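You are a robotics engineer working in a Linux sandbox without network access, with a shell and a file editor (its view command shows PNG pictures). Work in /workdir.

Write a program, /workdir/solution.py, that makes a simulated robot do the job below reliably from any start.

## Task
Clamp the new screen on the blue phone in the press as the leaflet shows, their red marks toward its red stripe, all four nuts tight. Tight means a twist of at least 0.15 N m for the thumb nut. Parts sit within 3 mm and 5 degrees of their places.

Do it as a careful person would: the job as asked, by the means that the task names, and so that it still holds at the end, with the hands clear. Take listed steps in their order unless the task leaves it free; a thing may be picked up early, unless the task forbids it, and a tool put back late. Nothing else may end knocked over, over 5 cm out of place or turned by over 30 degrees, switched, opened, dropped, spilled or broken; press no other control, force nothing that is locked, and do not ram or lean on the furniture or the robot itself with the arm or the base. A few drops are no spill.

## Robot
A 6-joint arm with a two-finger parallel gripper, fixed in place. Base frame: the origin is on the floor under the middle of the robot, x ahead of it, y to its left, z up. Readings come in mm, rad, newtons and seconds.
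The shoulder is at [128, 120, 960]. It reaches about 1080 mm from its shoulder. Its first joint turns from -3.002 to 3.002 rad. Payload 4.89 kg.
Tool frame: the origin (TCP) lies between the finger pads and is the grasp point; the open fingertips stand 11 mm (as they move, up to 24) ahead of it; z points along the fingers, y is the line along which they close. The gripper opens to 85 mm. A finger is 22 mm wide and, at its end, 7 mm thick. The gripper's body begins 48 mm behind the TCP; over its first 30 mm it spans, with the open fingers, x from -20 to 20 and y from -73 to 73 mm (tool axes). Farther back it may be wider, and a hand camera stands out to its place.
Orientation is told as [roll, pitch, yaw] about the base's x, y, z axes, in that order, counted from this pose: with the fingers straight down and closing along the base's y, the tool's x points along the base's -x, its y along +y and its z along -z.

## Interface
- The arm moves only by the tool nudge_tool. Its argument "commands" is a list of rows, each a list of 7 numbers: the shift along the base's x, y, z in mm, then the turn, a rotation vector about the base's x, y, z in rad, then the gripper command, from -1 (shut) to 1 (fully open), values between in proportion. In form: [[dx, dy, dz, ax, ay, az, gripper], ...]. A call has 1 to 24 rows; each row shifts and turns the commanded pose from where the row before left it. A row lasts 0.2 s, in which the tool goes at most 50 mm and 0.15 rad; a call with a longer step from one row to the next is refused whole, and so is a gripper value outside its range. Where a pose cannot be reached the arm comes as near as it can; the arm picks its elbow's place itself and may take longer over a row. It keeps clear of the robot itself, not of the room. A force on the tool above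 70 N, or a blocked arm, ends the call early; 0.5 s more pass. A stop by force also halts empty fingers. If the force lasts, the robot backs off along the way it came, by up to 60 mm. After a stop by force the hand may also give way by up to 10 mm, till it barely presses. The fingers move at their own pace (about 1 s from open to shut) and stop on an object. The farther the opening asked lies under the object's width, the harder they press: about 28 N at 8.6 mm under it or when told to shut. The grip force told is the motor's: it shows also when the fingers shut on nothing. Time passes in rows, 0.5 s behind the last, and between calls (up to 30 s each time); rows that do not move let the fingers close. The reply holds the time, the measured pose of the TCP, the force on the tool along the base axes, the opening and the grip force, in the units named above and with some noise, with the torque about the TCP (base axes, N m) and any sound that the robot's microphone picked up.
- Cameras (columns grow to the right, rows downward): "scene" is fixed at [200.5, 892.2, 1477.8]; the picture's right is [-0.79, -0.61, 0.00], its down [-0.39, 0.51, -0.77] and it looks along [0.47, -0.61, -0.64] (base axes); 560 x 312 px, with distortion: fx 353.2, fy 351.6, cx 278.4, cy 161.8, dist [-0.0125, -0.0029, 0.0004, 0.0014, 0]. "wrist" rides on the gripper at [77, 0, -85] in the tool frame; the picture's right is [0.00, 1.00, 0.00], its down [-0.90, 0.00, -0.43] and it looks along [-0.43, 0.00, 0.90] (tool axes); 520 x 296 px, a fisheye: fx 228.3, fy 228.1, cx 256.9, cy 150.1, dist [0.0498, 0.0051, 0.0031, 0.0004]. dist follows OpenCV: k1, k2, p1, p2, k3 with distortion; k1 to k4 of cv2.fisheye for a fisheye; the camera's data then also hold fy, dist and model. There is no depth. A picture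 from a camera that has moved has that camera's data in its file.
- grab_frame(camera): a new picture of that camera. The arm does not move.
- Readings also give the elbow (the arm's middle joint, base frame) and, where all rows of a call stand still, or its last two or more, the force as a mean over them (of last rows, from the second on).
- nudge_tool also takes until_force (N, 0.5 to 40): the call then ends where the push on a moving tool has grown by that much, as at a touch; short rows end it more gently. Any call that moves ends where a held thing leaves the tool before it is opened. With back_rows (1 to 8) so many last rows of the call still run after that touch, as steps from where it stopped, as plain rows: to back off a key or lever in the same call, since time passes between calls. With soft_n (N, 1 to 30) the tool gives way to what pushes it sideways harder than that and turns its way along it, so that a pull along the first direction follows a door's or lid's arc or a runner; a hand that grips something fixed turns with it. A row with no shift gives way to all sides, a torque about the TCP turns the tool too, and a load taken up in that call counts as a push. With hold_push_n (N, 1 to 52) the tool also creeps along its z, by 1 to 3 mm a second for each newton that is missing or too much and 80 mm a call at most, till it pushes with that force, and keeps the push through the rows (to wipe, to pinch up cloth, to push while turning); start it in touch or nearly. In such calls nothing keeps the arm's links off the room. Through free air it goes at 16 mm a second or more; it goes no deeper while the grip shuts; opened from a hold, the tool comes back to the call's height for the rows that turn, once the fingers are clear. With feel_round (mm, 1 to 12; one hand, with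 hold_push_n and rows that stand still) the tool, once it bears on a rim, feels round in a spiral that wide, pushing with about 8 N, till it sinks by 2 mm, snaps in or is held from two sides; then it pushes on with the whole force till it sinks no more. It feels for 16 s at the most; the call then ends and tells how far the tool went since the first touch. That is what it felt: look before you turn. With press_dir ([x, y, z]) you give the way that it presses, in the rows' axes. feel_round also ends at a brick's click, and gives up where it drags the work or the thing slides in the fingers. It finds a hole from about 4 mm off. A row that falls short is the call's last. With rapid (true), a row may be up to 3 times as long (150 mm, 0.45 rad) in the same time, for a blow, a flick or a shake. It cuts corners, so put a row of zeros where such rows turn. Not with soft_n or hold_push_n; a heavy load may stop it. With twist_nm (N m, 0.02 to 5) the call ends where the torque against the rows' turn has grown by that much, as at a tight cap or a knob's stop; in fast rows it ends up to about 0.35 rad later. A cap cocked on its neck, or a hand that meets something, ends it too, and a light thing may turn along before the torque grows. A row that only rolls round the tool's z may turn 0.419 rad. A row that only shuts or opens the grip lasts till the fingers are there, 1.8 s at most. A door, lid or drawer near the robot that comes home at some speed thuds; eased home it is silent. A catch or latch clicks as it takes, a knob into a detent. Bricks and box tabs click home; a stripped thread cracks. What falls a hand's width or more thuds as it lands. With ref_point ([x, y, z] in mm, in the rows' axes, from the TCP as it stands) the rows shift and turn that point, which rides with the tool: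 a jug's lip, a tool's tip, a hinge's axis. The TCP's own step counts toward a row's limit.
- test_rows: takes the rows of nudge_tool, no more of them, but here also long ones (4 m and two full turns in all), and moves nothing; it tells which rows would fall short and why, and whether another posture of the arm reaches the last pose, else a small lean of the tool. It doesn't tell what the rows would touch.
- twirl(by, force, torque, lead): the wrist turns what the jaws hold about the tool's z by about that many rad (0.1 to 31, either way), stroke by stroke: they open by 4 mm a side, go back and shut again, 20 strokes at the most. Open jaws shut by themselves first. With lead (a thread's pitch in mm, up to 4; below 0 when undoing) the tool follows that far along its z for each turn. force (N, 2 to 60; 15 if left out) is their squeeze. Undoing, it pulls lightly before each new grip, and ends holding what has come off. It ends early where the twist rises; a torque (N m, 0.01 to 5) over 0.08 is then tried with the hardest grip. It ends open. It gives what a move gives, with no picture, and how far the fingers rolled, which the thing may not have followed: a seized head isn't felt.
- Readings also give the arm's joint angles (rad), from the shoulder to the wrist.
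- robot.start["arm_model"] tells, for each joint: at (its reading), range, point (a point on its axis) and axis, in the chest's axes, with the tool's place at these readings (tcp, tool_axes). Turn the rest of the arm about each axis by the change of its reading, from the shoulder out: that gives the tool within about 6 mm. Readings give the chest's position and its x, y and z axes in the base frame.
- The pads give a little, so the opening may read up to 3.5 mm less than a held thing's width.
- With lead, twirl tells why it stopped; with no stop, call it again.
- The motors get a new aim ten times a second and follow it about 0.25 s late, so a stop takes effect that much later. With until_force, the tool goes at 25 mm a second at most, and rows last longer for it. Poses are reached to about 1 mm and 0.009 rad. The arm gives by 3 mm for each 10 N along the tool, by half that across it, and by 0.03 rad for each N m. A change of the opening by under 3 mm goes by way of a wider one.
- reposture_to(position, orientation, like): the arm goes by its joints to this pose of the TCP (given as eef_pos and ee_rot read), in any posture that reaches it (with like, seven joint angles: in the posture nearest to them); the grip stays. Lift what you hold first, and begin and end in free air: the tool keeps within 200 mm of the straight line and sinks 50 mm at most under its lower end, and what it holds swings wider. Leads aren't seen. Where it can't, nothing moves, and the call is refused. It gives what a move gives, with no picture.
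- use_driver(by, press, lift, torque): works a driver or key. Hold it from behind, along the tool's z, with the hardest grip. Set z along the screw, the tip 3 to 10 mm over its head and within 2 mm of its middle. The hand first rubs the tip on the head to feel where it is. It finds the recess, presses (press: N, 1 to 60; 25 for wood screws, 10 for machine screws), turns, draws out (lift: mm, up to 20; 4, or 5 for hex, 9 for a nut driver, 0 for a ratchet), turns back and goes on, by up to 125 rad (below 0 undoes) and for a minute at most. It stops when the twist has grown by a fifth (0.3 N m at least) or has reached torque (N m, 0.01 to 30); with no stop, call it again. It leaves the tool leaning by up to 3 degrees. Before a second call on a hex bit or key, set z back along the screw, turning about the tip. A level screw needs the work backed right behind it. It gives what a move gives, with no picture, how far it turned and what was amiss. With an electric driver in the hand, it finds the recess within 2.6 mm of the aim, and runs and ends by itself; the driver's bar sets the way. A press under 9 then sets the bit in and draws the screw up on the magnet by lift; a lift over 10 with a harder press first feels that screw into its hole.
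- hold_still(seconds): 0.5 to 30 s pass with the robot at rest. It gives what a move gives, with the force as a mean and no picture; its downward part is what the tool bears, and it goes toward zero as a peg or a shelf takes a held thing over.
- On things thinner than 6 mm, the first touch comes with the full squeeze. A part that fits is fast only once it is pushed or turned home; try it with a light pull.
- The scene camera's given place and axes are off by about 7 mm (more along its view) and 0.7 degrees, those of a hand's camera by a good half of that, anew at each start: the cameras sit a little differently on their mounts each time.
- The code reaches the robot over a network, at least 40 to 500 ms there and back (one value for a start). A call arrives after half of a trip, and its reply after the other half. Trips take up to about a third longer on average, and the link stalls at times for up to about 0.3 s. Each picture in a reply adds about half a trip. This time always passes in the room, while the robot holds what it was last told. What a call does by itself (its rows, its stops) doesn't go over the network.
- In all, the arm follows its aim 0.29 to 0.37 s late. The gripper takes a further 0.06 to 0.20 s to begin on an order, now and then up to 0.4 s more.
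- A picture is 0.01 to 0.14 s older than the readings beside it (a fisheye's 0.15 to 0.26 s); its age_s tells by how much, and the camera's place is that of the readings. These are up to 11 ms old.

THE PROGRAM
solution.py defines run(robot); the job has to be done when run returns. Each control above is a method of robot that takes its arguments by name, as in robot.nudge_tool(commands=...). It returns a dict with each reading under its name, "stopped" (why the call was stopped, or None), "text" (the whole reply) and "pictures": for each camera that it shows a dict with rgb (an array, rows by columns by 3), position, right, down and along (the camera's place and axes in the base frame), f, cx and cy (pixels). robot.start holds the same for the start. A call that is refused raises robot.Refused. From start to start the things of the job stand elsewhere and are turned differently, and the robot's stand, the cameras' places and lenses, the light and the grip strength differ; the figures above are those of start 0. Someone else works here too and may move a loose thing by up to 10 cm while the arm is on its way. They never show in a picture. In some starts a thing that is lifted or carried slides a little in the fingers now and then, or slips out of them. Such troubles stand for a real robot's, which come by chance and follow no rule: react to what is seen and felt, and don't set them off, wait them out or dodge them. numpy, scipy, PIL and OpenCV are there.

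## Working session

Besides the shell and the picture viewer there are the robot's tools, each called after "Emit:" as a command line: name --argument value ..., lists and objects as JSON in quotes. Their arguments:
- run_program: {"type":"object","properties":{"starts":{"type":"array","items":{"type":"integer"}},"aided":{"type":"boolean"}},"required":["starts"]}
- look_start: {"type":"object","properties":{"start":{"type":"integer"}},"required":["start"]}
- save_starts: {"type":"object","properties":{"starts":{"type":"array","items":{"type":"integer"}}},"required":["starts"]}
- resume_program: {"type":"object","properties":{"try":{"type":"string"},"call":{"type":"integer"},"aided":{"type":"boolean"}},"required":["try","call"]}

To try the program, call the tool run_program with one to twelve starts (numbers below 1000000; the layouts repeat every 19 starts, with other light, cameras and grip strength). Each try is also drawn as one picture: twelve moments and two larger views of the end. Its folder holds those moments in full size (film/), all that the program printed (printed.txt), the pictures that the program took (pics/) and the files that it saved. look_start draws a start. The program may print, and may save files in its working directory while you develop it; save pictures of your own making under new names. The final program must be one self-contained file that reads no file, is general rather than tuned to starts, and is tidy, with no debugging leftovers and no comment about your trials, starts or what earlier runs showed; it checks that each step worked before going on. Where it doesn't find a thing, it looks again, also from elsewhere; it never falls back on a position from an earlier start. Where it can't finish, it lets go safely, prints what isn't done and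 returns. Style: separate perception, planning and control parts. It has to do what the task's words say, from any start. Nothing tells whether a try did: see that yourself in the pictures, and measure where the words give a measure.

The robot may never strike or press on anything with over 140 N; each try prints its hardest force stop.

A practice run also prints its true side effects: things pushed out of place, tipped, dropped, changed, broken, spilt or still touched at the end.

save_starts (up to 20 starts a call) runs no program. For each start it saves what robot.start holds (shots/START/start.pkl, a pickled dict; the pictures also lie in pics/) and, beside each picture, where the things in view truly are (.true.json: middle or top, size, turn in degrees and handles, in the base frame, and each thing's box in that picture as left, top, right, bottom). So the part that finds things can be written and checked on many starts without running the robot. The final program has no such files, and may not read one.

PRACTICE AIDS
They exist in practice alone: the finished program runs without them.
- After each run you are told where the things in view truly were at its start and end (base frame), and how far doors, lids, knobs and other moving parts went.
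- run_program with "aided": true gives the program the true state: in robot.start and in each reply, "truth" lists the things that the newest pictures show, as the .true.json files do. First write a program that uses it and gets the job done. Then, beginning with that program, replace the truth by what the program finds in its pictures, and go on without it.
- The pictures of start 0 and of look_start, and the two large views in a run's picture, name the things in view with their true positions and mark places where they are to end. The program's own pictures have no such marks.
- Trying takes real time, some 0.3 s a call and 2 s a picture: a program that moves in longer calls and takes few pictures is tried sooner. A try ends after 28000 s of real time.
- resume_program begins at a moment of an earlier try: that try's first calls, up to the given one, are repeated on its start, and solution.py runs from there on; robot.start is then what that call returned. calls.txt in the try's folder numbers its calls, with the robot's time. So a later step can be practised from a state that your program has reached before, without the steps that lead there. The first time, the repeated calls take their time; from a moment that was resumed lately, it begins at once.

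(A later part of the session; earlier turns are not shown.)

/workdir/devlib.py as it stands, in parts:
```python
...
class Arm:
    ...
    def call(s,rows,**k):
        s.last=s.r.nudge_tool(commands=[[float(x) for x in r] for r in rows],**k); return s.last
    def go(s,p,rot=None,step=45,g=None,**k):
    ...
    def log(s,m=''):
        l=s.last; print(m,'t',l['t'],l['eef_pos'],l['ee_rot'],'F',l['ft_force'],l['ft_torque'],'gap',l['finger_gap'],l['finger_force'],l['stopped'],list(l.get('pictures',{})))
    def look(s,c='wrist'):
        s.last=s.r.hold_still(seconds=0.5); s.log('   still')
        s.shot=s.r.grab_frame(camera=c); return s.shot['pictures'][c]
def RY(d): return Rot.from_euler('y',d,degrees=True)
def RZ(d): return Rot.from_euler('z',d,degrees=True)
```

View /workdir/v/a.png

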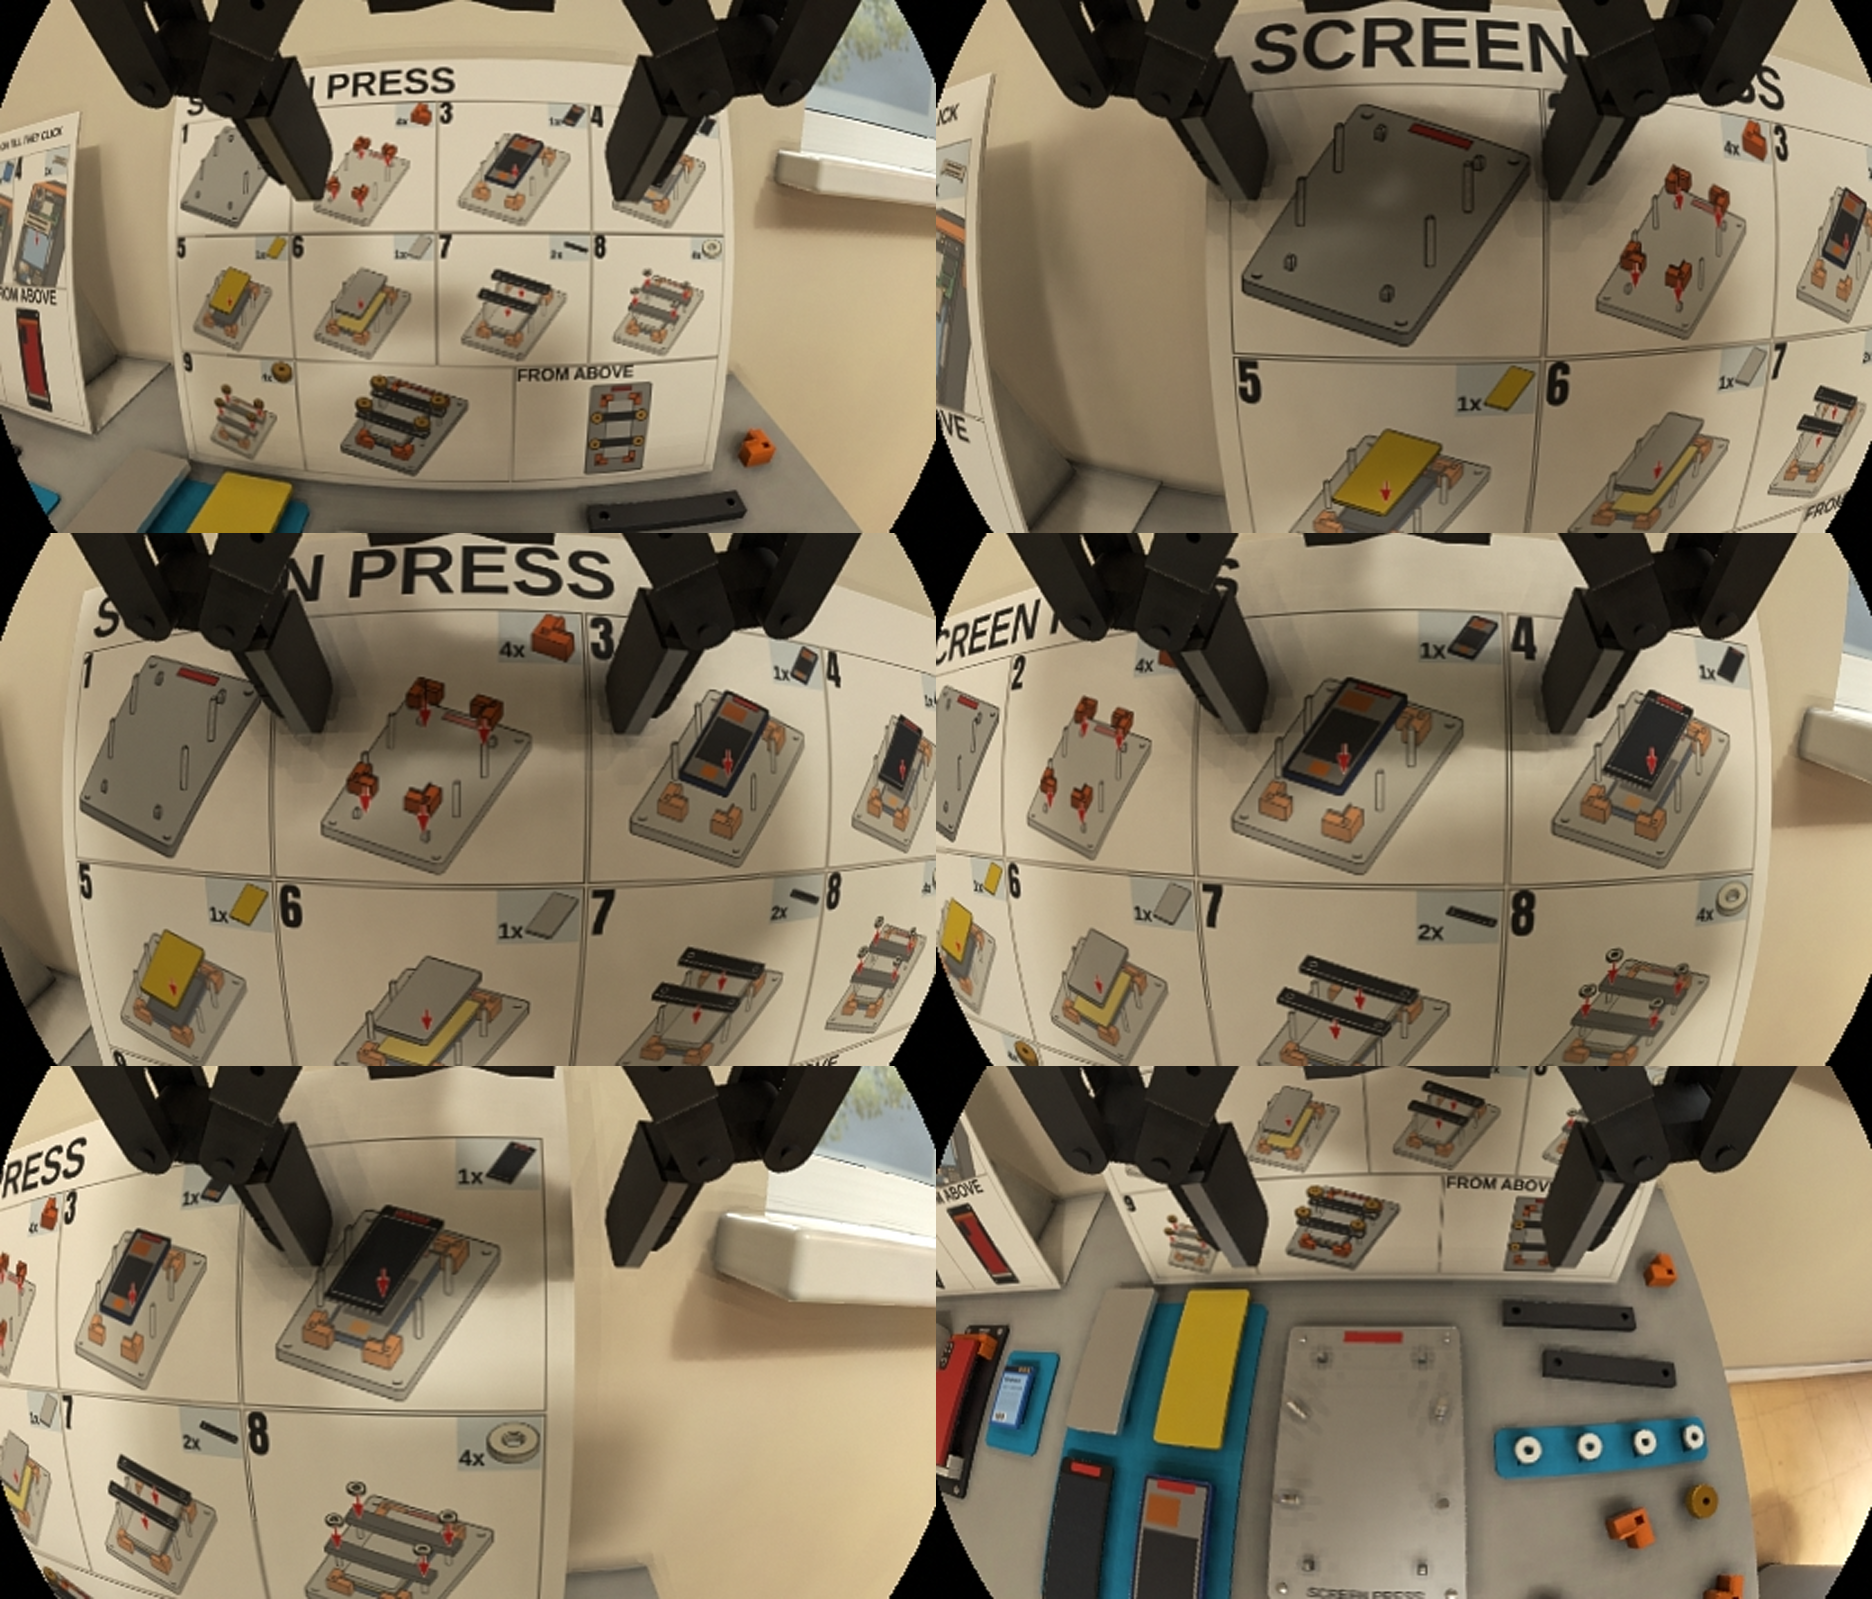

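View /workdir/v/b.png

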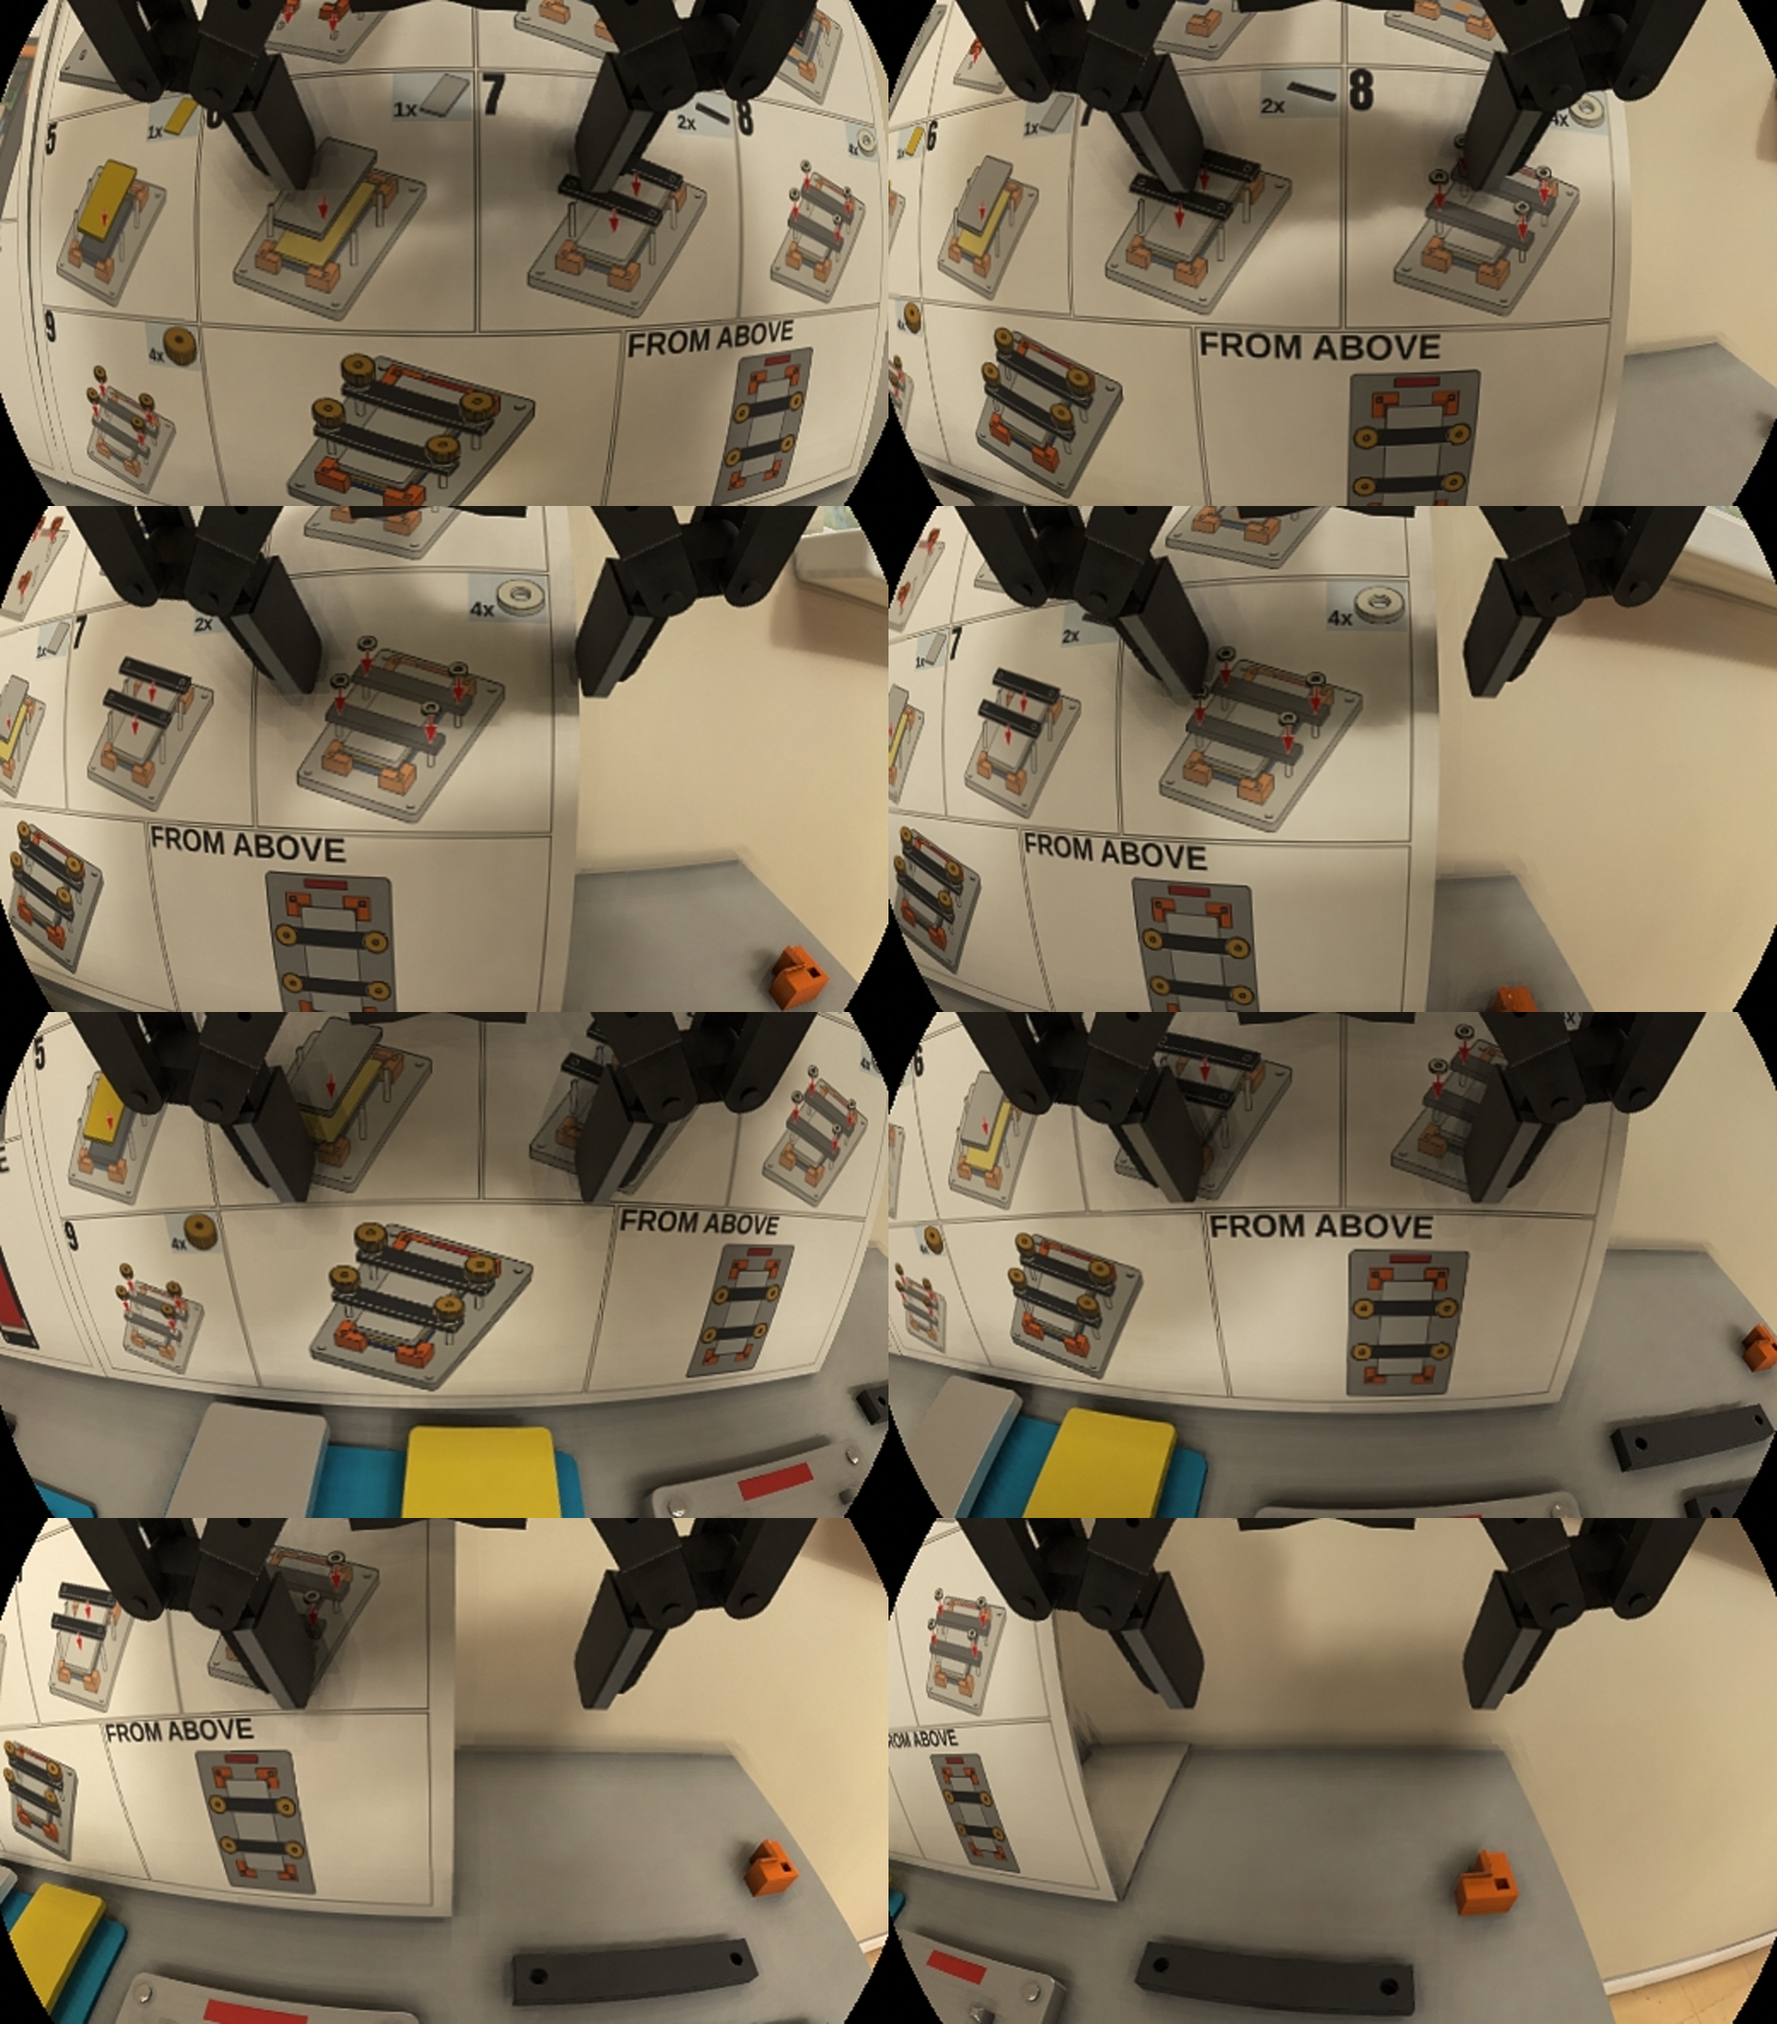

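View /workdir/v/c.png

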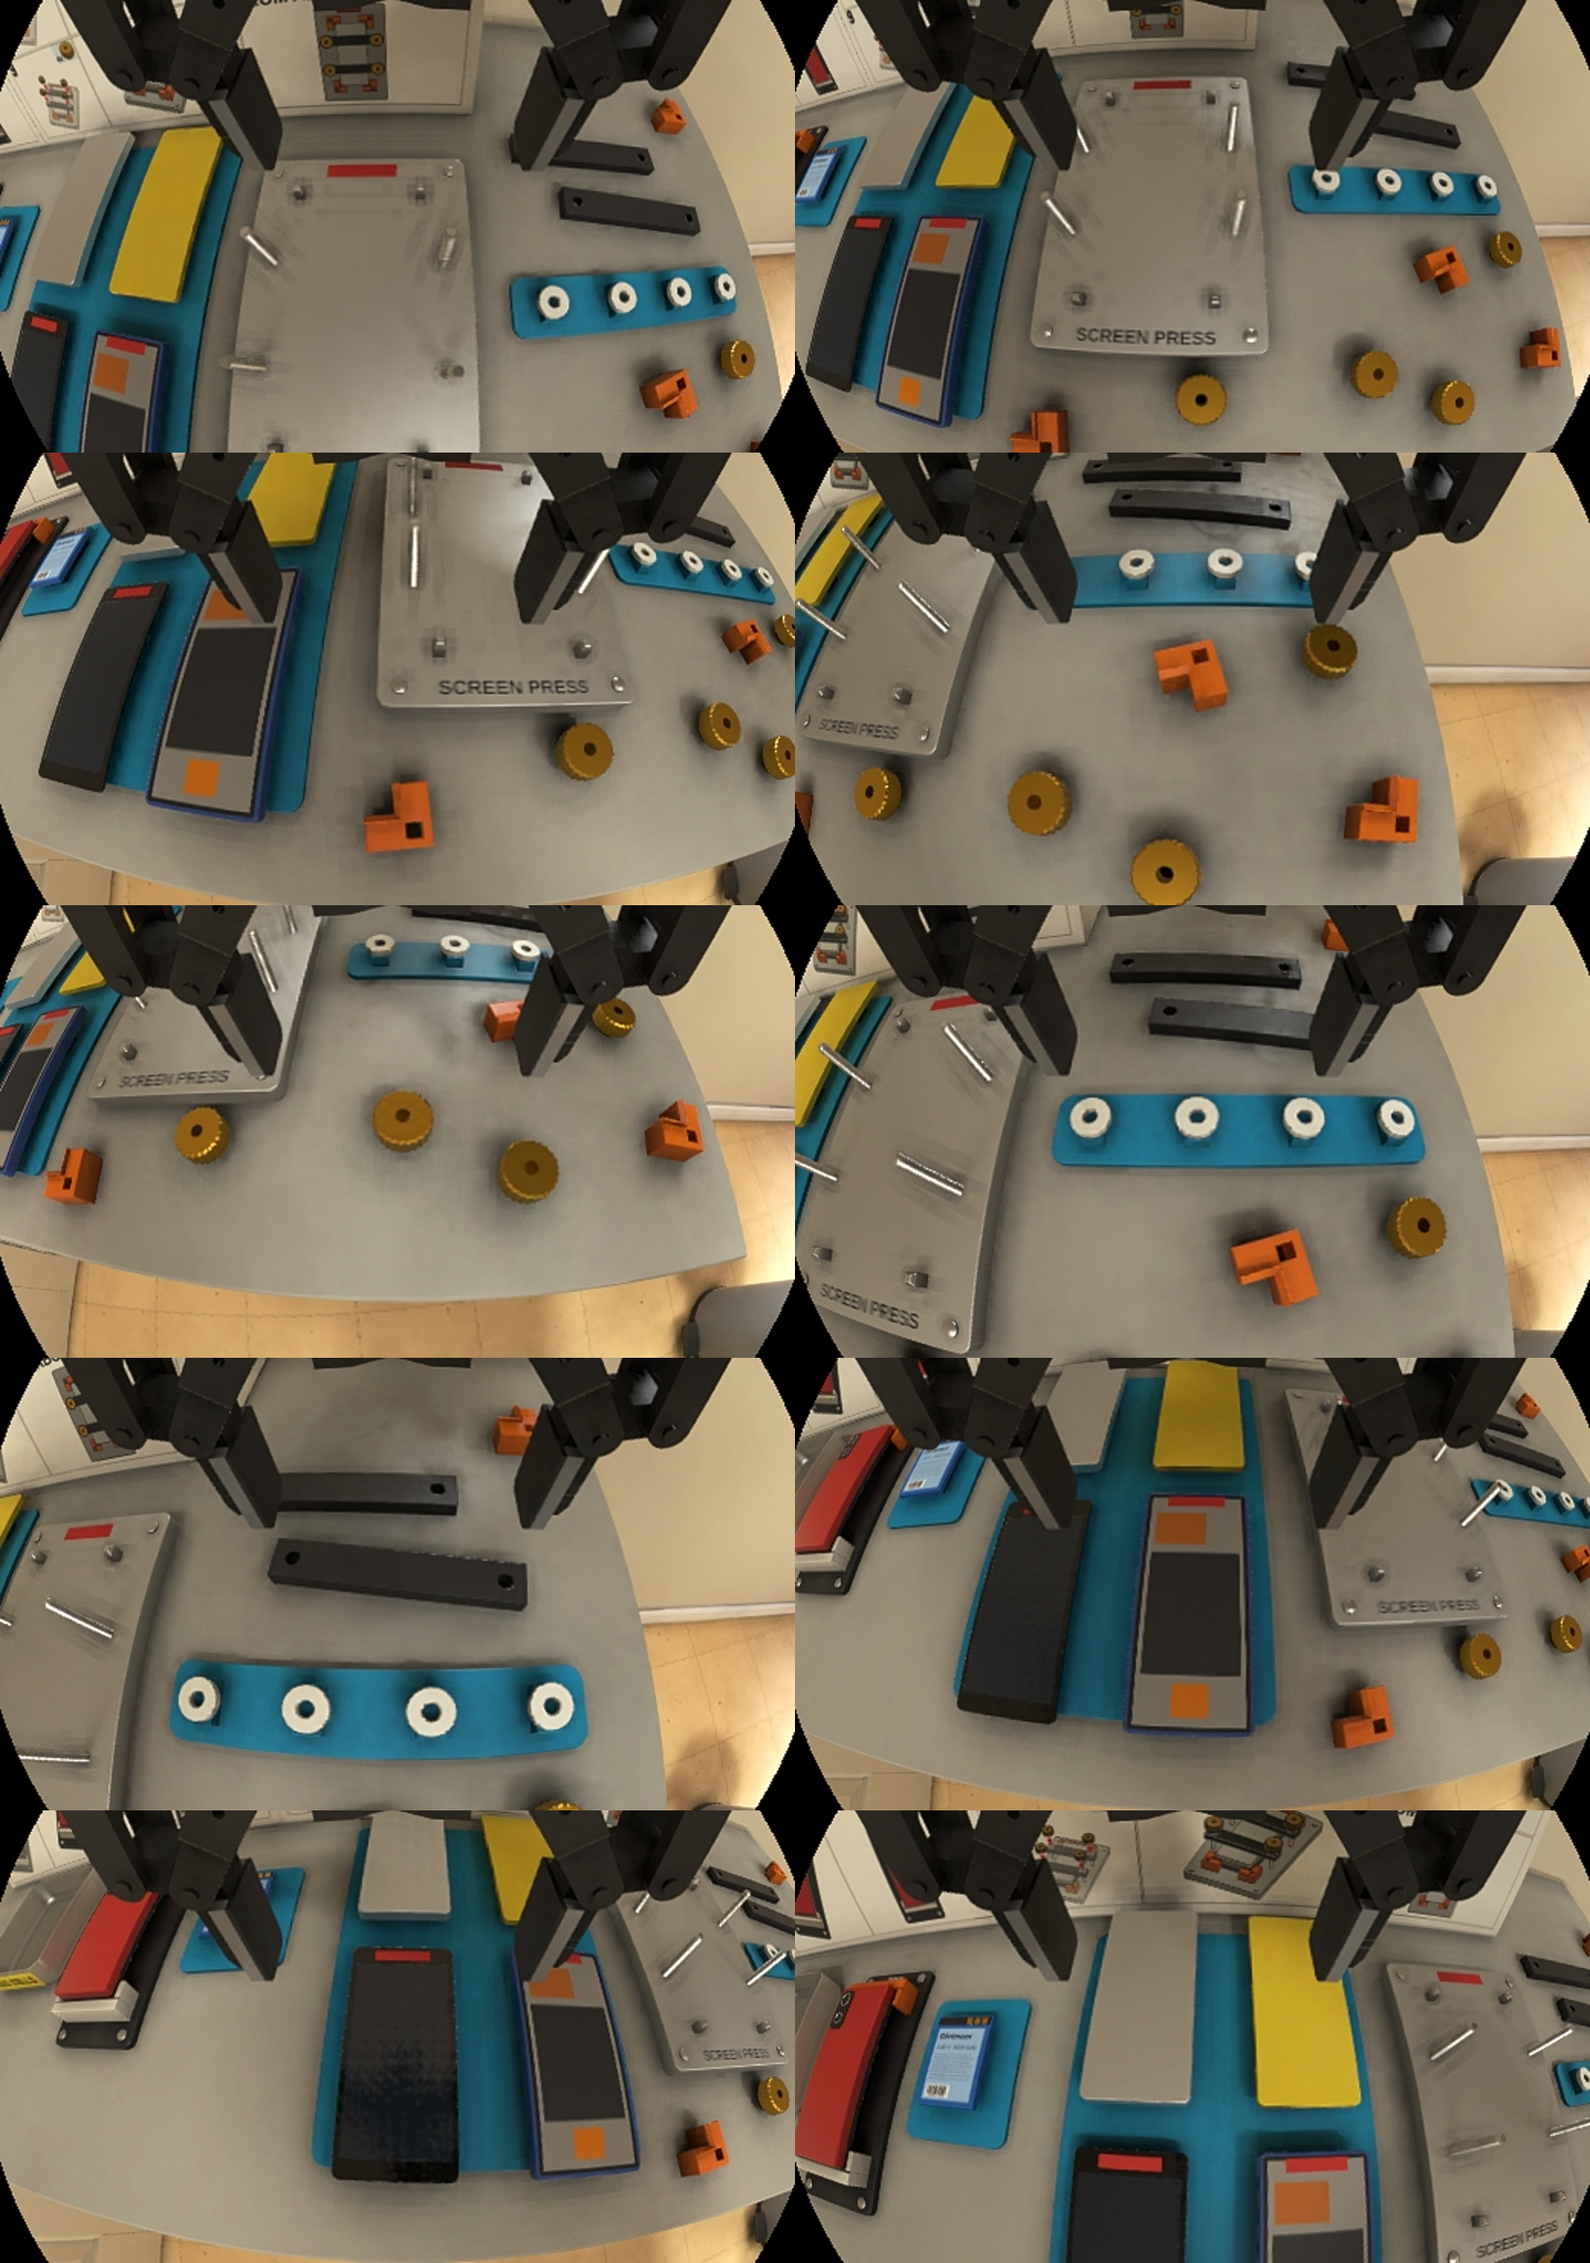

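```bash
cd /workdir; cat devlib.py > solution.py; cat >> solution.py <<'E'
def run(robot):
    a=Arm(robot)
    a.go([700,200,1000],RZ(0))
    a.go([740,385,900])
    for yaw in (-135,-90,-45,0,45,90,135,170):
        a.go([740,385,835],RZ(yaw)); a.look()
    for yaw in (170,90,0,-90):
        a.go([723,227,835],RZ(yaw)); a.look()
    for r in (RZ(0)*RY(-25),RZ(0)*RY(20),RZ(60)*RY(-25)):
        a.go([723,227,835],r); a.look()
    a.go([660,221,835],RZ(0))
    for yaw in (-75,15,105,170):
        a.go([660,221,778],RZ(yaw)); a.look()
    a.go([660,221,835],RZ(0))
    a.go([690,385,815],RZ(0)*RY(-35)); a.look()
    a.go([640,385,790],RZ(0)*RY(-35)); a.look()
    a.go([600,320,830],RZ(0))
    a.go([560,325,775],RZ(0))
    print('SMALL')
    for d in ([0,0,0],[.3,0,0],[.3,0,0],[.3,0,0],[-.3,0,0],[-.3,0,0],[-.3,0,0],[0,.3,0],[0,.3,0],[0,-.3,0],[0,-.3,0],[0,1,0],[0,-1,0],[0,0,1],[0,0,-1],[0,0,0],[0,0,0]):
        a.call([[*d,0,0,0,1]]); a.log(str(d)); print(a.last['joint angles'])
    for g in (1,.7,.4,0,-.3,-.5,-1):
        a.g=g
        a.call([[0,0,0,0,0,0,g]]); a.log('grip %s'%g)
        a.look()
        a.call([[0,0,-2,0,0,0,g]]*15,until_force=3); a.log('touch'); print(a.last['text'].split('\n')[0])
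        a.last=robot.hold_still(seconds=.5); a.log('held'); print(a.last['mean force'])
        a.go([560,325,775])
    print(robot.test_rows(commands=[[230,300,0,0,0,0,1]]))
E
```

```text
(no output)
```

Emit:
run_program --starts '[0]'

```text
start 0: the program ran to its end; ended at 156 s after 129 calls; force stops 0; side effects: none; picture: runs/005_start0/film.png
truly, at the start (base frame, mm): blue phone middle [630.0, 542.0, 756.0], turned -91.0 degrees; new screen middle [633.0, 634.0, 753.0], turned -91.0 degrees; yellow rubber pad middle [784.0, 538.0, 754.0], turned -91.0 degrees; pressure plate middle [786.0, 630.0, 756.0], turned -91.0 degrees; clamp bar middle [784.0, 217.0, 744.0], turned -97.0 degrees; clamp bar middle [831.0, 245.0, 744.0], turned -93.0 degrees; corner stop middle [571.0, 460.0, 749.0], turned 6.0 degrees; nylon washer middle [723.0, 296.0, 754.0], turned -90.0 degrees; corner stop middle [878.0, 147.0, 749.0], turned 0.0 degrees; nylon washer middle [723.0, 250.0, 754.0], turned -90.0 degrees; corner stop middle [660.0, 221.0, 749.0], turned 105.0 degrees; nylon washer middle [723.0, 204.0, 754.0], turned -90.0 degrees; corner stop middle [600.0, 141.0, 749.0], turned -10.0 degrees; nylon washer middle [723.0, 158.0, 754.0], turned -90.0 degrees; thumb nut middle [603.0, 282.0, 748.0], turned -27.0 degrees; thumb nut middle [595.0, 375.0, 748.0], turned -81.0 degrees
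truly, at the end (base frame, mm): blue phone middle [630.0, 542.0, 756.0], turned -91.0 degrees; new screen middle [633.0, 634.0, 753.0], turned -91.0 degrees; yellow rubber pad middle [784.0, 538.0, 754.0], turned -91.0 degrees; pressure plate middle [786.0, 630.0, 756.0], turned -91.0 degrees; clamp bar middle [784.0, 217.0, 744.0], turned -97.0 degrees; clamp bar middle [831.0, 245.0, 744.0], turned -93.0 degrees; corner stop middle [571.0, 460.0, 749.0], turned 6.0 degrees; nylon washer middle [723.0, 296.0, 754.0], turned -90.0 degrees; corner stop middle [878.0, 147.0, 749.0], turned 0.0 degrees; nylon washer middle [723.0, 250.0, 754.0], turned -90.0 degrees; corner stop middle [600.0, 141.0, 749.0], turned -10.0 degrees; thumb nut middle [603.0, 282.0, 748.0], turned -27.0 degrees; thumb nut middle [595.0, 375.0, 748.0], turned -81.0 degrees; thumb nut middle [579.0, 229.0, 748.0], turned 159.0 degrees; thumb nut middle [673.0, 156.0, 748.0], turned -82.0 degrees; washer mat middle [723.0, 227.0, 746.0], turned -90.0 degrees
.01] gap 29.2 0.1 stopped in row 8: the force on the tool changed by as much as was asked; the commanded pose now lies on the row's line, as far along as the tool got []
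t: 141.1
held t 142.1 [559.6, 325.2, 763.6] [0.005, 0.004, 0.0] F [-0.6, -0.2, 0.1] [-0.01, -0.02, -0.01] gap 29.2 0.2 None []
[-0.3, 0.12, 0.15]
go [560 325 775] t 143.1 [559.9, 324.3, 774.8] [0.005, 0.004, 0.0] F [0.3, 0.3, -0.6] [-0.03, 0.01, -0.04] gap 29.2 0.1 None []
grip -0.5 t 144.2 [559.9, 324.3, 774.8] [0.005, 0.004, 0.0] F [0.0, -1.5, 0.0] [0.0, 0.0, -0.05] gap 21.2 0.1 None []
   still t 145.3 [559.9, 324.3, 774.8] [0.005, 0.004, 0.0] F [-0.3, -0.3, 0.6] [-0.01, 0.0, 0.0] gap 21.2 0.1 None []
touch t 147.5 [560.7, 325.1, 764.2] [0.004, 0.004, 0.0] F [-0.5, 0.2, -0.1] [-0.02, -0.01, 0.02] gap 21.2 0.2 stopped in row 8: the force on the tool changed by as much as was asked; the commanded pose now lies on the row's line, as far along as the tool got []
t: 147.5
held t 148.6 [560.6, 325.1, 764.2] [0.005, 0.004, 0.0] F [-0.5, -0.1, -0.3] [-0.05, -0.01, -0.01] gap 21.2 0.1 None []
[0.2, 0.18, 0.2]
go [560 325 775] t 149.5 [559.2, 325.3, 774.9] [0.005, 0.004, 0.0] F [0.3, -0.2, -0.2] [0.01, -0.03, 0.0] gap 21.2 0.1 None []
grip -1 t 150.9 [559.3, 325.3, 775.1] [0.005, 0.004, 0.0] F [-0.3, -0.4, -0.4] [0.0, 0.01, 0.03] gap 0.2 20.7 None []
   still t 151.9 [559.3, 325.3, 775.2] [0.005, 0.004, 0.0] F [0.7, -0.1, -0.4] [0.0, 0.0, -0.01] gap 0.2 20.3 None []
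touch t 154.2 [560.1, 324.8, 763.9] [0.005, 0.004, 0.0] F [0.8, -0.4, 0.8] [0.02, -0.02, -0.02] gap 0.2 19.6 stopped in row 8: the force on the tool changed by as much as was asked; the commanded pose now lies on the row's line, as far along as the tool got []
t: 154.2
held t 155.2 [560.1, 324.8, 763.9] [0.005, 0.004, 0.0] F [-0.1, -0.1, 0.3] [0.01, -0.02, 0.03] gap 0.2 20.4 None []
[0.45, -0.05, 0.29]
go [560 325 775] t 156.2 [559.8, 324.8, 774.1] [0.005, 0.004, 0.0] F [-0.7, 0.1, 0.5] [-0.04, 0.02, -0.03] gap 0.2 19.6 None []
{'stopped': None, 'text': 'would fall short: row 1 (row 1: joint 3 at its end (1 is at the shoulder); short by 36.0 mm and 0.0 rad; no clear posture reaches the last pose from here; it does with the tool turned by [0.367, -0.367, 0.0] rad about the base axes)', 'would fall short': 'row 1 (row 1: joint 3 at its end (1 is at the shoulder); short by 36.0 mm and 0.0 rad; no clear posture reaches the last pose from here; it does with the tool turned by [0.367, -0.367, 0.0] rad about the base axes)', 'pictures': {}}
```

```bash
cd /workdir; sed -n '/SMALL/,$p' runs/005_start0/printed.txt | grep -v '^t:' | cut -c1-135 | head -80; grep '^go' runs/005_start0/printed.txt | cut -c1-100 | head -26; ls runs/005_start0/pics/*.png | xargs -n1 basename | tr '\n' ' '; cat runs/005_start0/pics/00[4-9]_wrist.json
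```

```text
SMALL
[0, 0, 0] t 92.3 [561.0, 324.2, 773.6] [0.005, 0.004, 0.002] F [-0.3, -0.9, 0.6] [-0.01, 0.03, -0.03] gap 84.9 0.0 None []
[0.346, 0.572, 0.0, 1.873, 2.445, 1.566, 0.344]
[0.3, 0, 0] t 93.2 [561.1, 324.1, 774.7] [0.005, 0.004, 0.002] F [-0.4, 0.3, -1.3] [-0.01, 0.01, -0.02] gap 84.9 0.1 None []
[0.346, 0.571, 0.0, 1.873, 2.443, 1.566, 0.344]
[0.3, 0, 0] t 94.2 [561.1, 324.1, 774.7] [0.005, 0.004, 0.002] F [-0.2, 0.5, 0.4] [0.03, 0.0, 0.02] gap 84.9 0.0 None []
[0.346, 0.571, 0.0, 1.873, 2.443, 1.566, 0.344]
[0.3, 0, 0] t 95.1 [561.9, 324.7, 774.8] [0.005, 0.004, 0.002] F [0.7, -0.4, 0.7] [0.0, -0.04, 0.02] gap 84.9 0.0 None []
[0.346, 0.572, 0.0, 1.869, 2.442, 1.566, 0.346]
[-0.3, 0, 0] t 96.0 [560.9, 324.0, 775.8] [0.005, 0.004, 0.002] F [0.5, 0.3, 0.0] [0.02, 0.01, 0.01] gap 84.9 0.0 None []
[0.346, 0.569, 0.0, 1.873, 2.442, 1.566, 0.344]
[-0.3, 0, 0] t 97.0 [560.4, 325.0, 775.8] [0.005, 0.004, 0.002] F [0.5, 0.1, 0.9] [0.01, -0.02, 0.01] gap 84.9 0.1 None []
[0.347, 0.569, 0.0, 1.873, 2.442, 1.566, 0.346]
[-0.3, 0, 0] t 97.9 [560.4, 325.0, 775.8] [0.005, 0.004, 0.002] F [-0.4, 0.1, -0.7] [0.04, -0.02, 0.0] gap 84.9 0.1 None []
[0.347, 0.569, 0.0, 1.873, 2.442, 1.566, 0.346]
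[0, 0.3, 0] t 98.9 [560.4, 325.0, 775.7] [0.005, 0.004, 0.002] F [-0.3, 0.0, -0.6] [0.02, 0.02, 0.02] gap 84.9 0.1 None []
[0.347, 0.569, 0.0, 1.873, 2.442, 1.566, 0.346]
[0, 0.3, 0] t 99.8 [560.6, 324.9, 775.0] [0.005, 0.004, 0.002] F [0.0, -0.9, 0.6] [-0.01, -0.04, 0.0] gap 84.9 0.1 None []
[0.347, 0.571, 0.0, 1.873, 2.443, 1.566, 0.346]
[0, -0.3, 0] t 100.8 [560.6, 324.9, 774.9] [0.005, 0.004, 0.002] F [-0.6, 0.6, 0.1] [0.02, -0.01, -0.01] gap 84.9 0.1 None []
[0.347, 0.571, 0.0, 1.873, 2.443, 1.566, 0.346]
[0, -0.3, 0] t 101.7 [560.6, 324.9, 774.9] [0.005, 0.004, 0.002] F [-1.1, 1.2, 0.3] [0.0, 0.06, -0.03] gap 84.9 0.0 None []
[0.347, 0.571, 0.0, 1.873, 2.443, 1.566, 0.346]
[0, 1, 0] t 102.6 [560.6, 326.4, 774.8] [0.005, 0.004, 0.002] F [0.2, -0.3, -0.4] [0.01, -0.01, -0.01] gap 84.9 0.0 None []
[0.349, 0.572, 0.0, 1.871, 2.442, 1.566, 0.349]
[0, -1, 0] t 103.6 [560.6, 325.9, 774.9] [0.005, 0.004, 0.002] F [0.9, 0.8, -0.1] [0.05, 0.0, -0.01] gap 84.9 0.0 None []
[0.349, 0.572, 0.0, 1.871, 2.442, 1.566, 0.347]
[0, 0, 1] t 104.5 [561.2, 325.0, 775.6] [0.005, 0.004, 0.002] F [0.3, -0.6, 0.2] [0.0, 0.03, -0.02] gap 84.9 0.1 None []
[0.347, 0.571, 0.0, 1.871, 2.44, 1.566, 0.346]
[0, 0, -1] t 105.5 [561.1, 324.9, 774.8] [0.005, 0.004, 0.002] F [0.8, -0.5, 0.1] [0.01, 0.0, -0.01] gap 84.9 0.1 None []
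[0.347, 0.572, 0.0, 1.871, 2.442, 1.566, 0.346]
[0, 0, 0] t 106.4 [561.1, 325.0, 774.8] [0.005, 0.004, 0.002] F [0.0, -1.2, -0.1] [0.01, 0.01, -0.02] gap 84.9 0.0 None []
[0.347, 0.572, 0.0, 1.871, 2.442, 1.566, 0.346]
[0, 0, 0] t 107.3 [561.1, 325.0, 774.8] [0.005, 0.004, 0.002] F [0.7, 0.4, 0.5] [-0.03, 0.0, 0.0] gap 84.9 0.1 None []
[0.347, 0.572, 0.0, 1.871, 2.442, 1.566, 0.346]
grip 1 t 108.3 [561.1, 325.0, 774.8] [0.005, 0.004, 0.002] F [0.1, -0.4, -0.1] [0.0, -0.02, 0.04] gap 84.9 0.1 None []
   still t 109.3 [561.1, 324.9, 774.8] [0.005, 0.004, 0.002] F [0.4, -0.2, 0.8] [0.03, 0.02, 0.02] gap 84.9 0.0 None []
touch t 112.9 [560.5, 324.7, 751.1] [0.004, 0.004, 0.002] F [0.4, -0.2, -0.1] [-0.03, -0.01, 0.0] gap 84.9 0.2 stopped in row 15: the f
held t 114.0 [560.0, 324.0, 751.1] [0.005, 0.004, 0.002] F [0.5, -0.5, 0.5] [-0.02, -0.05, 0.03] gap 84.9 0.1 None []
[0.04, 0.24, 0.33]
go [560 325 775] t 114.9 [559.4, 325.5, 773.6] [0.005, 0.004, 0.0] F [0.0, 0.0, 0.4] [0.01, -0.04, -0.01] gap 84.9 0.0 None []
grip 0.7 t 116.3 [559.8, 325.2, 773.8] [0.005, 0.004, 0.002] F [0.2, 0.1, 0.3] [0.0, 0.01, -0.03] gap 72.4 0.0 None []
   still t 117.3 [559.8, 325.1, 773.8] [0.005, 0.004, 0.002] F [0.1, -0.3, 0.5] [0.03, 0.0, -0.03] gap 72.4 0.0 None []
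touch t 120.3 [560.7, 326.0, 755.8] [0.004, 0.004, 0.002] F [-0.2, -0.6, 1.0] [-0.02, 0.01, -0.02] gap 72.4 0.4 stopped in row 12: the 
held t 121.4 [560.0, 326.5, 755.8] [0.005, 0.004, 0.002] F [-0.6, 0.4, 0.4] [-0.03, -0.01, 0.01] gap 72.4 0.1 None []
[0.12, -0.2, 0.28]
go [560 325 775] t 122.3 [559.8, 325.0, 775.2] [0.005, 0.004, 0.002] F [-0.4, 1.0, 0.1] [-0.02, 0.01, 0.0] gap 72.4 0.0 None []
grip 0.4 t 123.5 [559.8, 325.0, 775.2] [0.005, 0.004, 0.0] F [-0.6, 0.2, 0.9] [0.04, -0.01, 0.01] gap 58.9 0.1 None []
   still t 124.5 [559.8, 325.0, 775.2] [0.005, 0.004, 0.0] F [1.1, -0.2, -0.6] [0.0, 0.0, -0.02] gap 58.9 0.1 None []
touch t 127.2 [560.9, 324.4, 759.3] [0.004, 0.004, 0.002] F [0.2, -0.4, 0.4] [-0.02, -0.05, 0.01] gap 58.9 0.1 stopped in row 10: the f
held t 128.3 [560.9, 324.4, 759.3] [0.005, 0.004, 0.002] F [0.3, -0.2, 0.2] [0.01, 0.04, -0.01] gap 58.9 0.4 None []
[0.19, 0.02, 0.55]
go [560 325 775] t 129.3 [558.9, 325.1, 773.8] [0.005, 0.004, 0.0] F [-0.5, 0.1, -0.1] [-0.01, 0.01, -0.03] gap 58.9 0.0 None []
grip 0 t 130.6 [558.9, 325.1, 773.9] [0.005, 0.004, 0.0] F [0.5, 0.1, 0.5] [0.02, 0.0, 0.0] gap 42.4 0.2 None []
   still t 131.7 [558.9, 325.1, 773.9] [0.005, 0.004, 0.0] F [0.1, -1.0, -0.3] [0.02, 0.0, -0.01] gap 42.4 0.0 None []
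touch t 134.0 [559.7, 324.5, 762.3] [0.004, 0.004, 0.0] F [0.4, 0.4, 1.1] [-0.02, -0.05, -0.04] gap 42.4 0.5 stopped in row 9: the forc
held t 135.1 [559.7, 324.5, 762.4] [0.005, 0.004, 0.0] F [0.0, -0.4, 0.9] [-0.03, 0.04, -0.02] gap 42.4 0.1 None []
[0.09, -0.46, 0.57]
go [560 325 775] t 136.0 [559.3, 325.2, 775.1] [0.005, 0.004, 0.002] F [-0.2, 0.2, -0.8] [0.0, 0.0, -0.01] gap 42.4 0.1 None []
grip -0.3 t 137.7 [559.4, 325.1, 775.2] [0.005, 0.004, 0.0] F [0.0, 0.0, 0.5] [0.0, 0.0, -0.02] gap 29.2 0.0 None []
   still t 138.8 [559.5, 325.1, 775.2] [0.005, 0.004, 0.0] F [0.3, 1.0, 0.0] [-0.03, 0.02, 0.01] gap 29.2 0.1 None []
touch t 141.1 [559.6, 325.2, 763.5] [0.004, 0.004, 0.0] F [0.3, 0.2, 0.4] [-0.02, -0.01, 0.01] gap 29.2 0.1 stopped in row 8: the force
held t 142.1 [559.6, 325.2, 763.6] [0.005, 0.004, 0.0] F [-0.6, -0.2, 0.1] [-0.01, -0.02, -0.01] gap 29.2 0.2 None []
[-0.3, 0.12, 0.15]
go [560 325 775] t 143.1 [559.9, 324.3, 774.8] [0.005, 0.004, 0.0] F [0.3, 0.3, -0.6] [-0.03, 0.01, -0.04] gap 29.2 0.1 None []
grip -0.5 t 144.2 [559.9, 324.3, 774.8] [0.005, 0.004, 0.0] F [0.0, -1.5, 0.0] [0.0, 0.0, -0.05] gap 21.2 0.1 None []
   still t 145.3 [559.9, 324.3, 774.8] [0.005, 0.004, 0.0] F [-0.3, -0.3, 0.6] [-0.01, 0.0, 0.0] gap 21.2 0.1 None []
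touch t 147.5 [560.7, 325.1, 764.2] [0.004, 0.004, 0.0] F [-0.5, 0.2, -0.1] [-0.02, -0.01, 0.02] gap 21.2 0.2 stopped in row 8: the for
held t 148.6 [560.6, 325.1, 764.2] [0.005, 0.004, 0.0] F [-0.5, -0.1, -0.3] [-0.05, -0.01, -0.01] gap 21.2 0.1 None []
[0.2, 0.18, 0.2]
go [560 325 775] t 149.5 [559.2, 325.3, 774.9] [0.005, 0.004, 0.0] F [0.3, -0.2, -0.2] [0.01, -0.03, 0.0] gap 21.2 0.1 None []
grip -1 t 150.9 [559.3, 325.3, 775.1] [0.005, 0.004, 0.0] F [-0.3, -0.4, -0.4] [0.0, 0.01, 0.03] gap 0.2 20.7 None []
   still t 151.9 [559.3, 325.3, 775.2] [0.005, 0.004, 0.0] F [0.7, -0.1, -0.4] [0.0, 0.0, -0.01] gap 0.2 20.3 None []
touch t 154.2 [560.1, 324.8, 763.9] [0.005, 0.004, 0.0] F [0.8, -0.4, 0.8] [0.02, -0.02, -0.02] gap 0.2 19.6 stopped in row 8: the forc
held t 155.2 [560.1, 324.8, 763.9] [0.005, 0.004, 0.0] F [-0.1, -0.1, 0.3] [0.01, -0.02, 0.03] gap 0.2 20.4 None []
[0.45, -0.05, 0.29]
go [560 325 775] t 156.2 [559.8, 324.8, 774.1] [0.005, 0.004, 0.0] F [-0.7, 0.1, 0.5] [-0.04, 0.02, -0.03] gap 0.2 19.6 None []
{'stopped': None, 'text': 'would fall short: row 1 (row 1: joint 3 at its end (1 is at the shoulder); short by 36.0 mm and 0.0 rad; no 
go [ 700  200 1000] t 2.6 [702.1, 201.7, 1001.3] [-0.002, 0.002, 0.0] F [0.1, 0.2, -0.4] [-0.01, 0.0
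go [740 385 900] t 4.3 [737.6, 382.7, 897.8] [-0.004, 0.002, 0.0] F [0.0, -0.2, -0.1] [0.0, 0.03, -0
go [740 385 835] t 8.5 [739.9, 385.3, 834.1] [0.004, -0.005, -2.356] F [0.0, 0.8, -0.6] [-0.01, -0.0
go [740 385 835] t 11.6 [738.9, 384.9, 836.0] [-0.002, 0.002, -1.569] F [0.0, -0.7, 0.1] [-0.01, 0.0
go [740 385 835] t 14.7 [741.2, 383.9, 834.3] [0.002, 0.003, -0.79] F [-0.8, -0.2, -0.7] [0.01, 0.02
go [740 385 835] t 17.8 [740.7, 384.8, 835.4] [0.0, -0.002, 0.0] F [-0.4, -0.2, 0.1] [0.0, 0.04, 0.0
go [740 385 835] t 20.9 [740.5, 384.9, 835.4] [0.002, -0.002, 0.789] F [0.6, 0.2, 0.1] [0.02, 0.01, 
go [740 385 835] t 23.9 [739.1, 385.7, 834.0] [-0.003, 0.002, 1.576] F [-0.5, -0.7, 0.4] [0.01, 0.0,
go [740 385 835] t 27.0 [739.4, 385.5, 835.2] [-0.003, 0.002, 2.355] F [-0.2, -0.9, 0.6] [-0.04, -0.
go [740 385 835] t 29.9 [740.0, 384.9, 835.3] [0.005, 0.0, 2.969] F [0.3, -0.6, -0.8] [-0.02, 0.03, 
go [723 227 835] t 32.6 [721.8, 224.6, 835.6] [-0.002, -0.005, 2.967] F [0.7, 0.6, 0.3] [-0.02, 0.01
go [723 227 835] t 36.5 [723.9, 228.4, 834.8] [0.002, 0.002, 1.574] F [0.4, -0.2, 1.2] [0.03, -0.02,
go [723 227 835] t 40.8 [723.1, 227.9, 834.5] [-0.005, 0.004, -0.003] F [0.2, 0.7, 0.7] [0.0, -0.03,
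go [723 227 835] t 45.0 [722.6, 226.3, 834.7] [-0.003, -0.002, -1.574] F [0.7, 0.7, -0.1] [0.02, 0.0
go [723 227 835] t 49.3 [722.8, 227.1, 835.4] [-0.002, -0.438, 0.005] F [0.6, -0.8, -0.7] [0.01, -0.
go [723 227 835] t 52.4 [722.6, 226.9, 835.5] [0.0, 0.349, 0.002] F [0.1, -0.7, -0.5] [0.02, -0.04, 
go [723 227 835] t 56.3 [722.7, 226.9, 835.8] [0.002, -0.434, 1.044] F [0.3, 0.5, 1.1] [-0.02, 0.0, 
go [660 221 835] t 60.0 [660.3, 221.1, 833.8] [0.0, -0.001, 0.0] F [0.4, -0.5, 0.6] [-0.01, 0.01, 0.
go [660 221 778] t 62.7 [661.1, 221.1, 777.5] [-0.004, -0.007, -1.307] F [-0.9, -0.6, -0.3] [0.03, 0
go [660 221 778] t 67.2 [658.8, 222.2, 779.9] [0.004, 0.003, 0.26] F [0.5, -0.5, -0.4] [0.03, 0.0, 0
go [660 221 778] t 71.4 [659.7, 221.5, 776.5] [0.004, 0.004, 1.831] F [-0.2, -0.2, -0.6] [-0.01, -0.
go [660 221 778] t 75.1 [659.4, 220.3, 778.8] [0.002, -0.002, 2.97] F [-0.6, -0.7, 0.2] [0.0, -0.04,
go [660 221 835] t 81.4 [660.4, 219.6, 835.2] [-0.009, -0.002, 0.005] F [-0.4, -0.6, 0.1] [0.0, -0.0
go [690 385 815] t 84.1 [690.6, 383.7, 815.8] [0.002, -0.609, 0.002] F [0.6, -0.4, -0.8] [0.0, -0.01
go [640 385 790] t 87.3 [638.3, 385.4, 789.4] [0.002, -0.611, -0.005] F [-0.3, -0.1, 0.6] [-0.01, 0.
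go [600 320 830] t 90.2 [599.8, 321.4, 830.1] [-0.002, -0.005, 0.002] F [0.3, -0.3, 0.3] [0.02, 0.01
000_scene.png 000_wrist.png 006_wrist.png 009_wrist.png 013_wrist.png 016_wrist.png 020_wrist.png 023_wrist.png 027_wrist.png 030_wrist.png 034_wrist.png 037_wrist.png 041_wrist.png 045_wrist.png 048_wrist.png 052_wrist.png 055_wrist.png 060_wrist.png 064_wrist.png 068_wrist.png 071_wrist.png 076_wrist.png 080_wrist.png 105_wrist.png 112_wrist.png 119_wrist.png 126_wrist.png 133_wrist.png 140_wrist.png 147_wrist.png {"position": [794.9, 439.5, 919.2], "right": [0.7078, -0.7064, 0.0032], "down": [-0.637, -0.6363, 0.4352], "along": [-0.3055, -0.31, -0.9003], "f": 228.3, "cx": 256.9, "cy": 150.1, "fy": 228.1, "dist": [0.0498, 0.0051, 0.0031, 0.0004], "model": "fisheye", "age_s": 0.202}{"position": [739.3, 460.7, 921.4], "right": [1.0, -0.0014, -0.0008], "down": [-0.0009, -0.904, 0.4275], "along": [-0.0013, -0.4275, -0.904], "f": 228.3, "cx": 256.9, "cy": 150.1, "fy": 228.1, "dist": [0.0498, 0.0051, 0.0031, 0.0004], "model": "fisheye", "age_s": 0.201}
```

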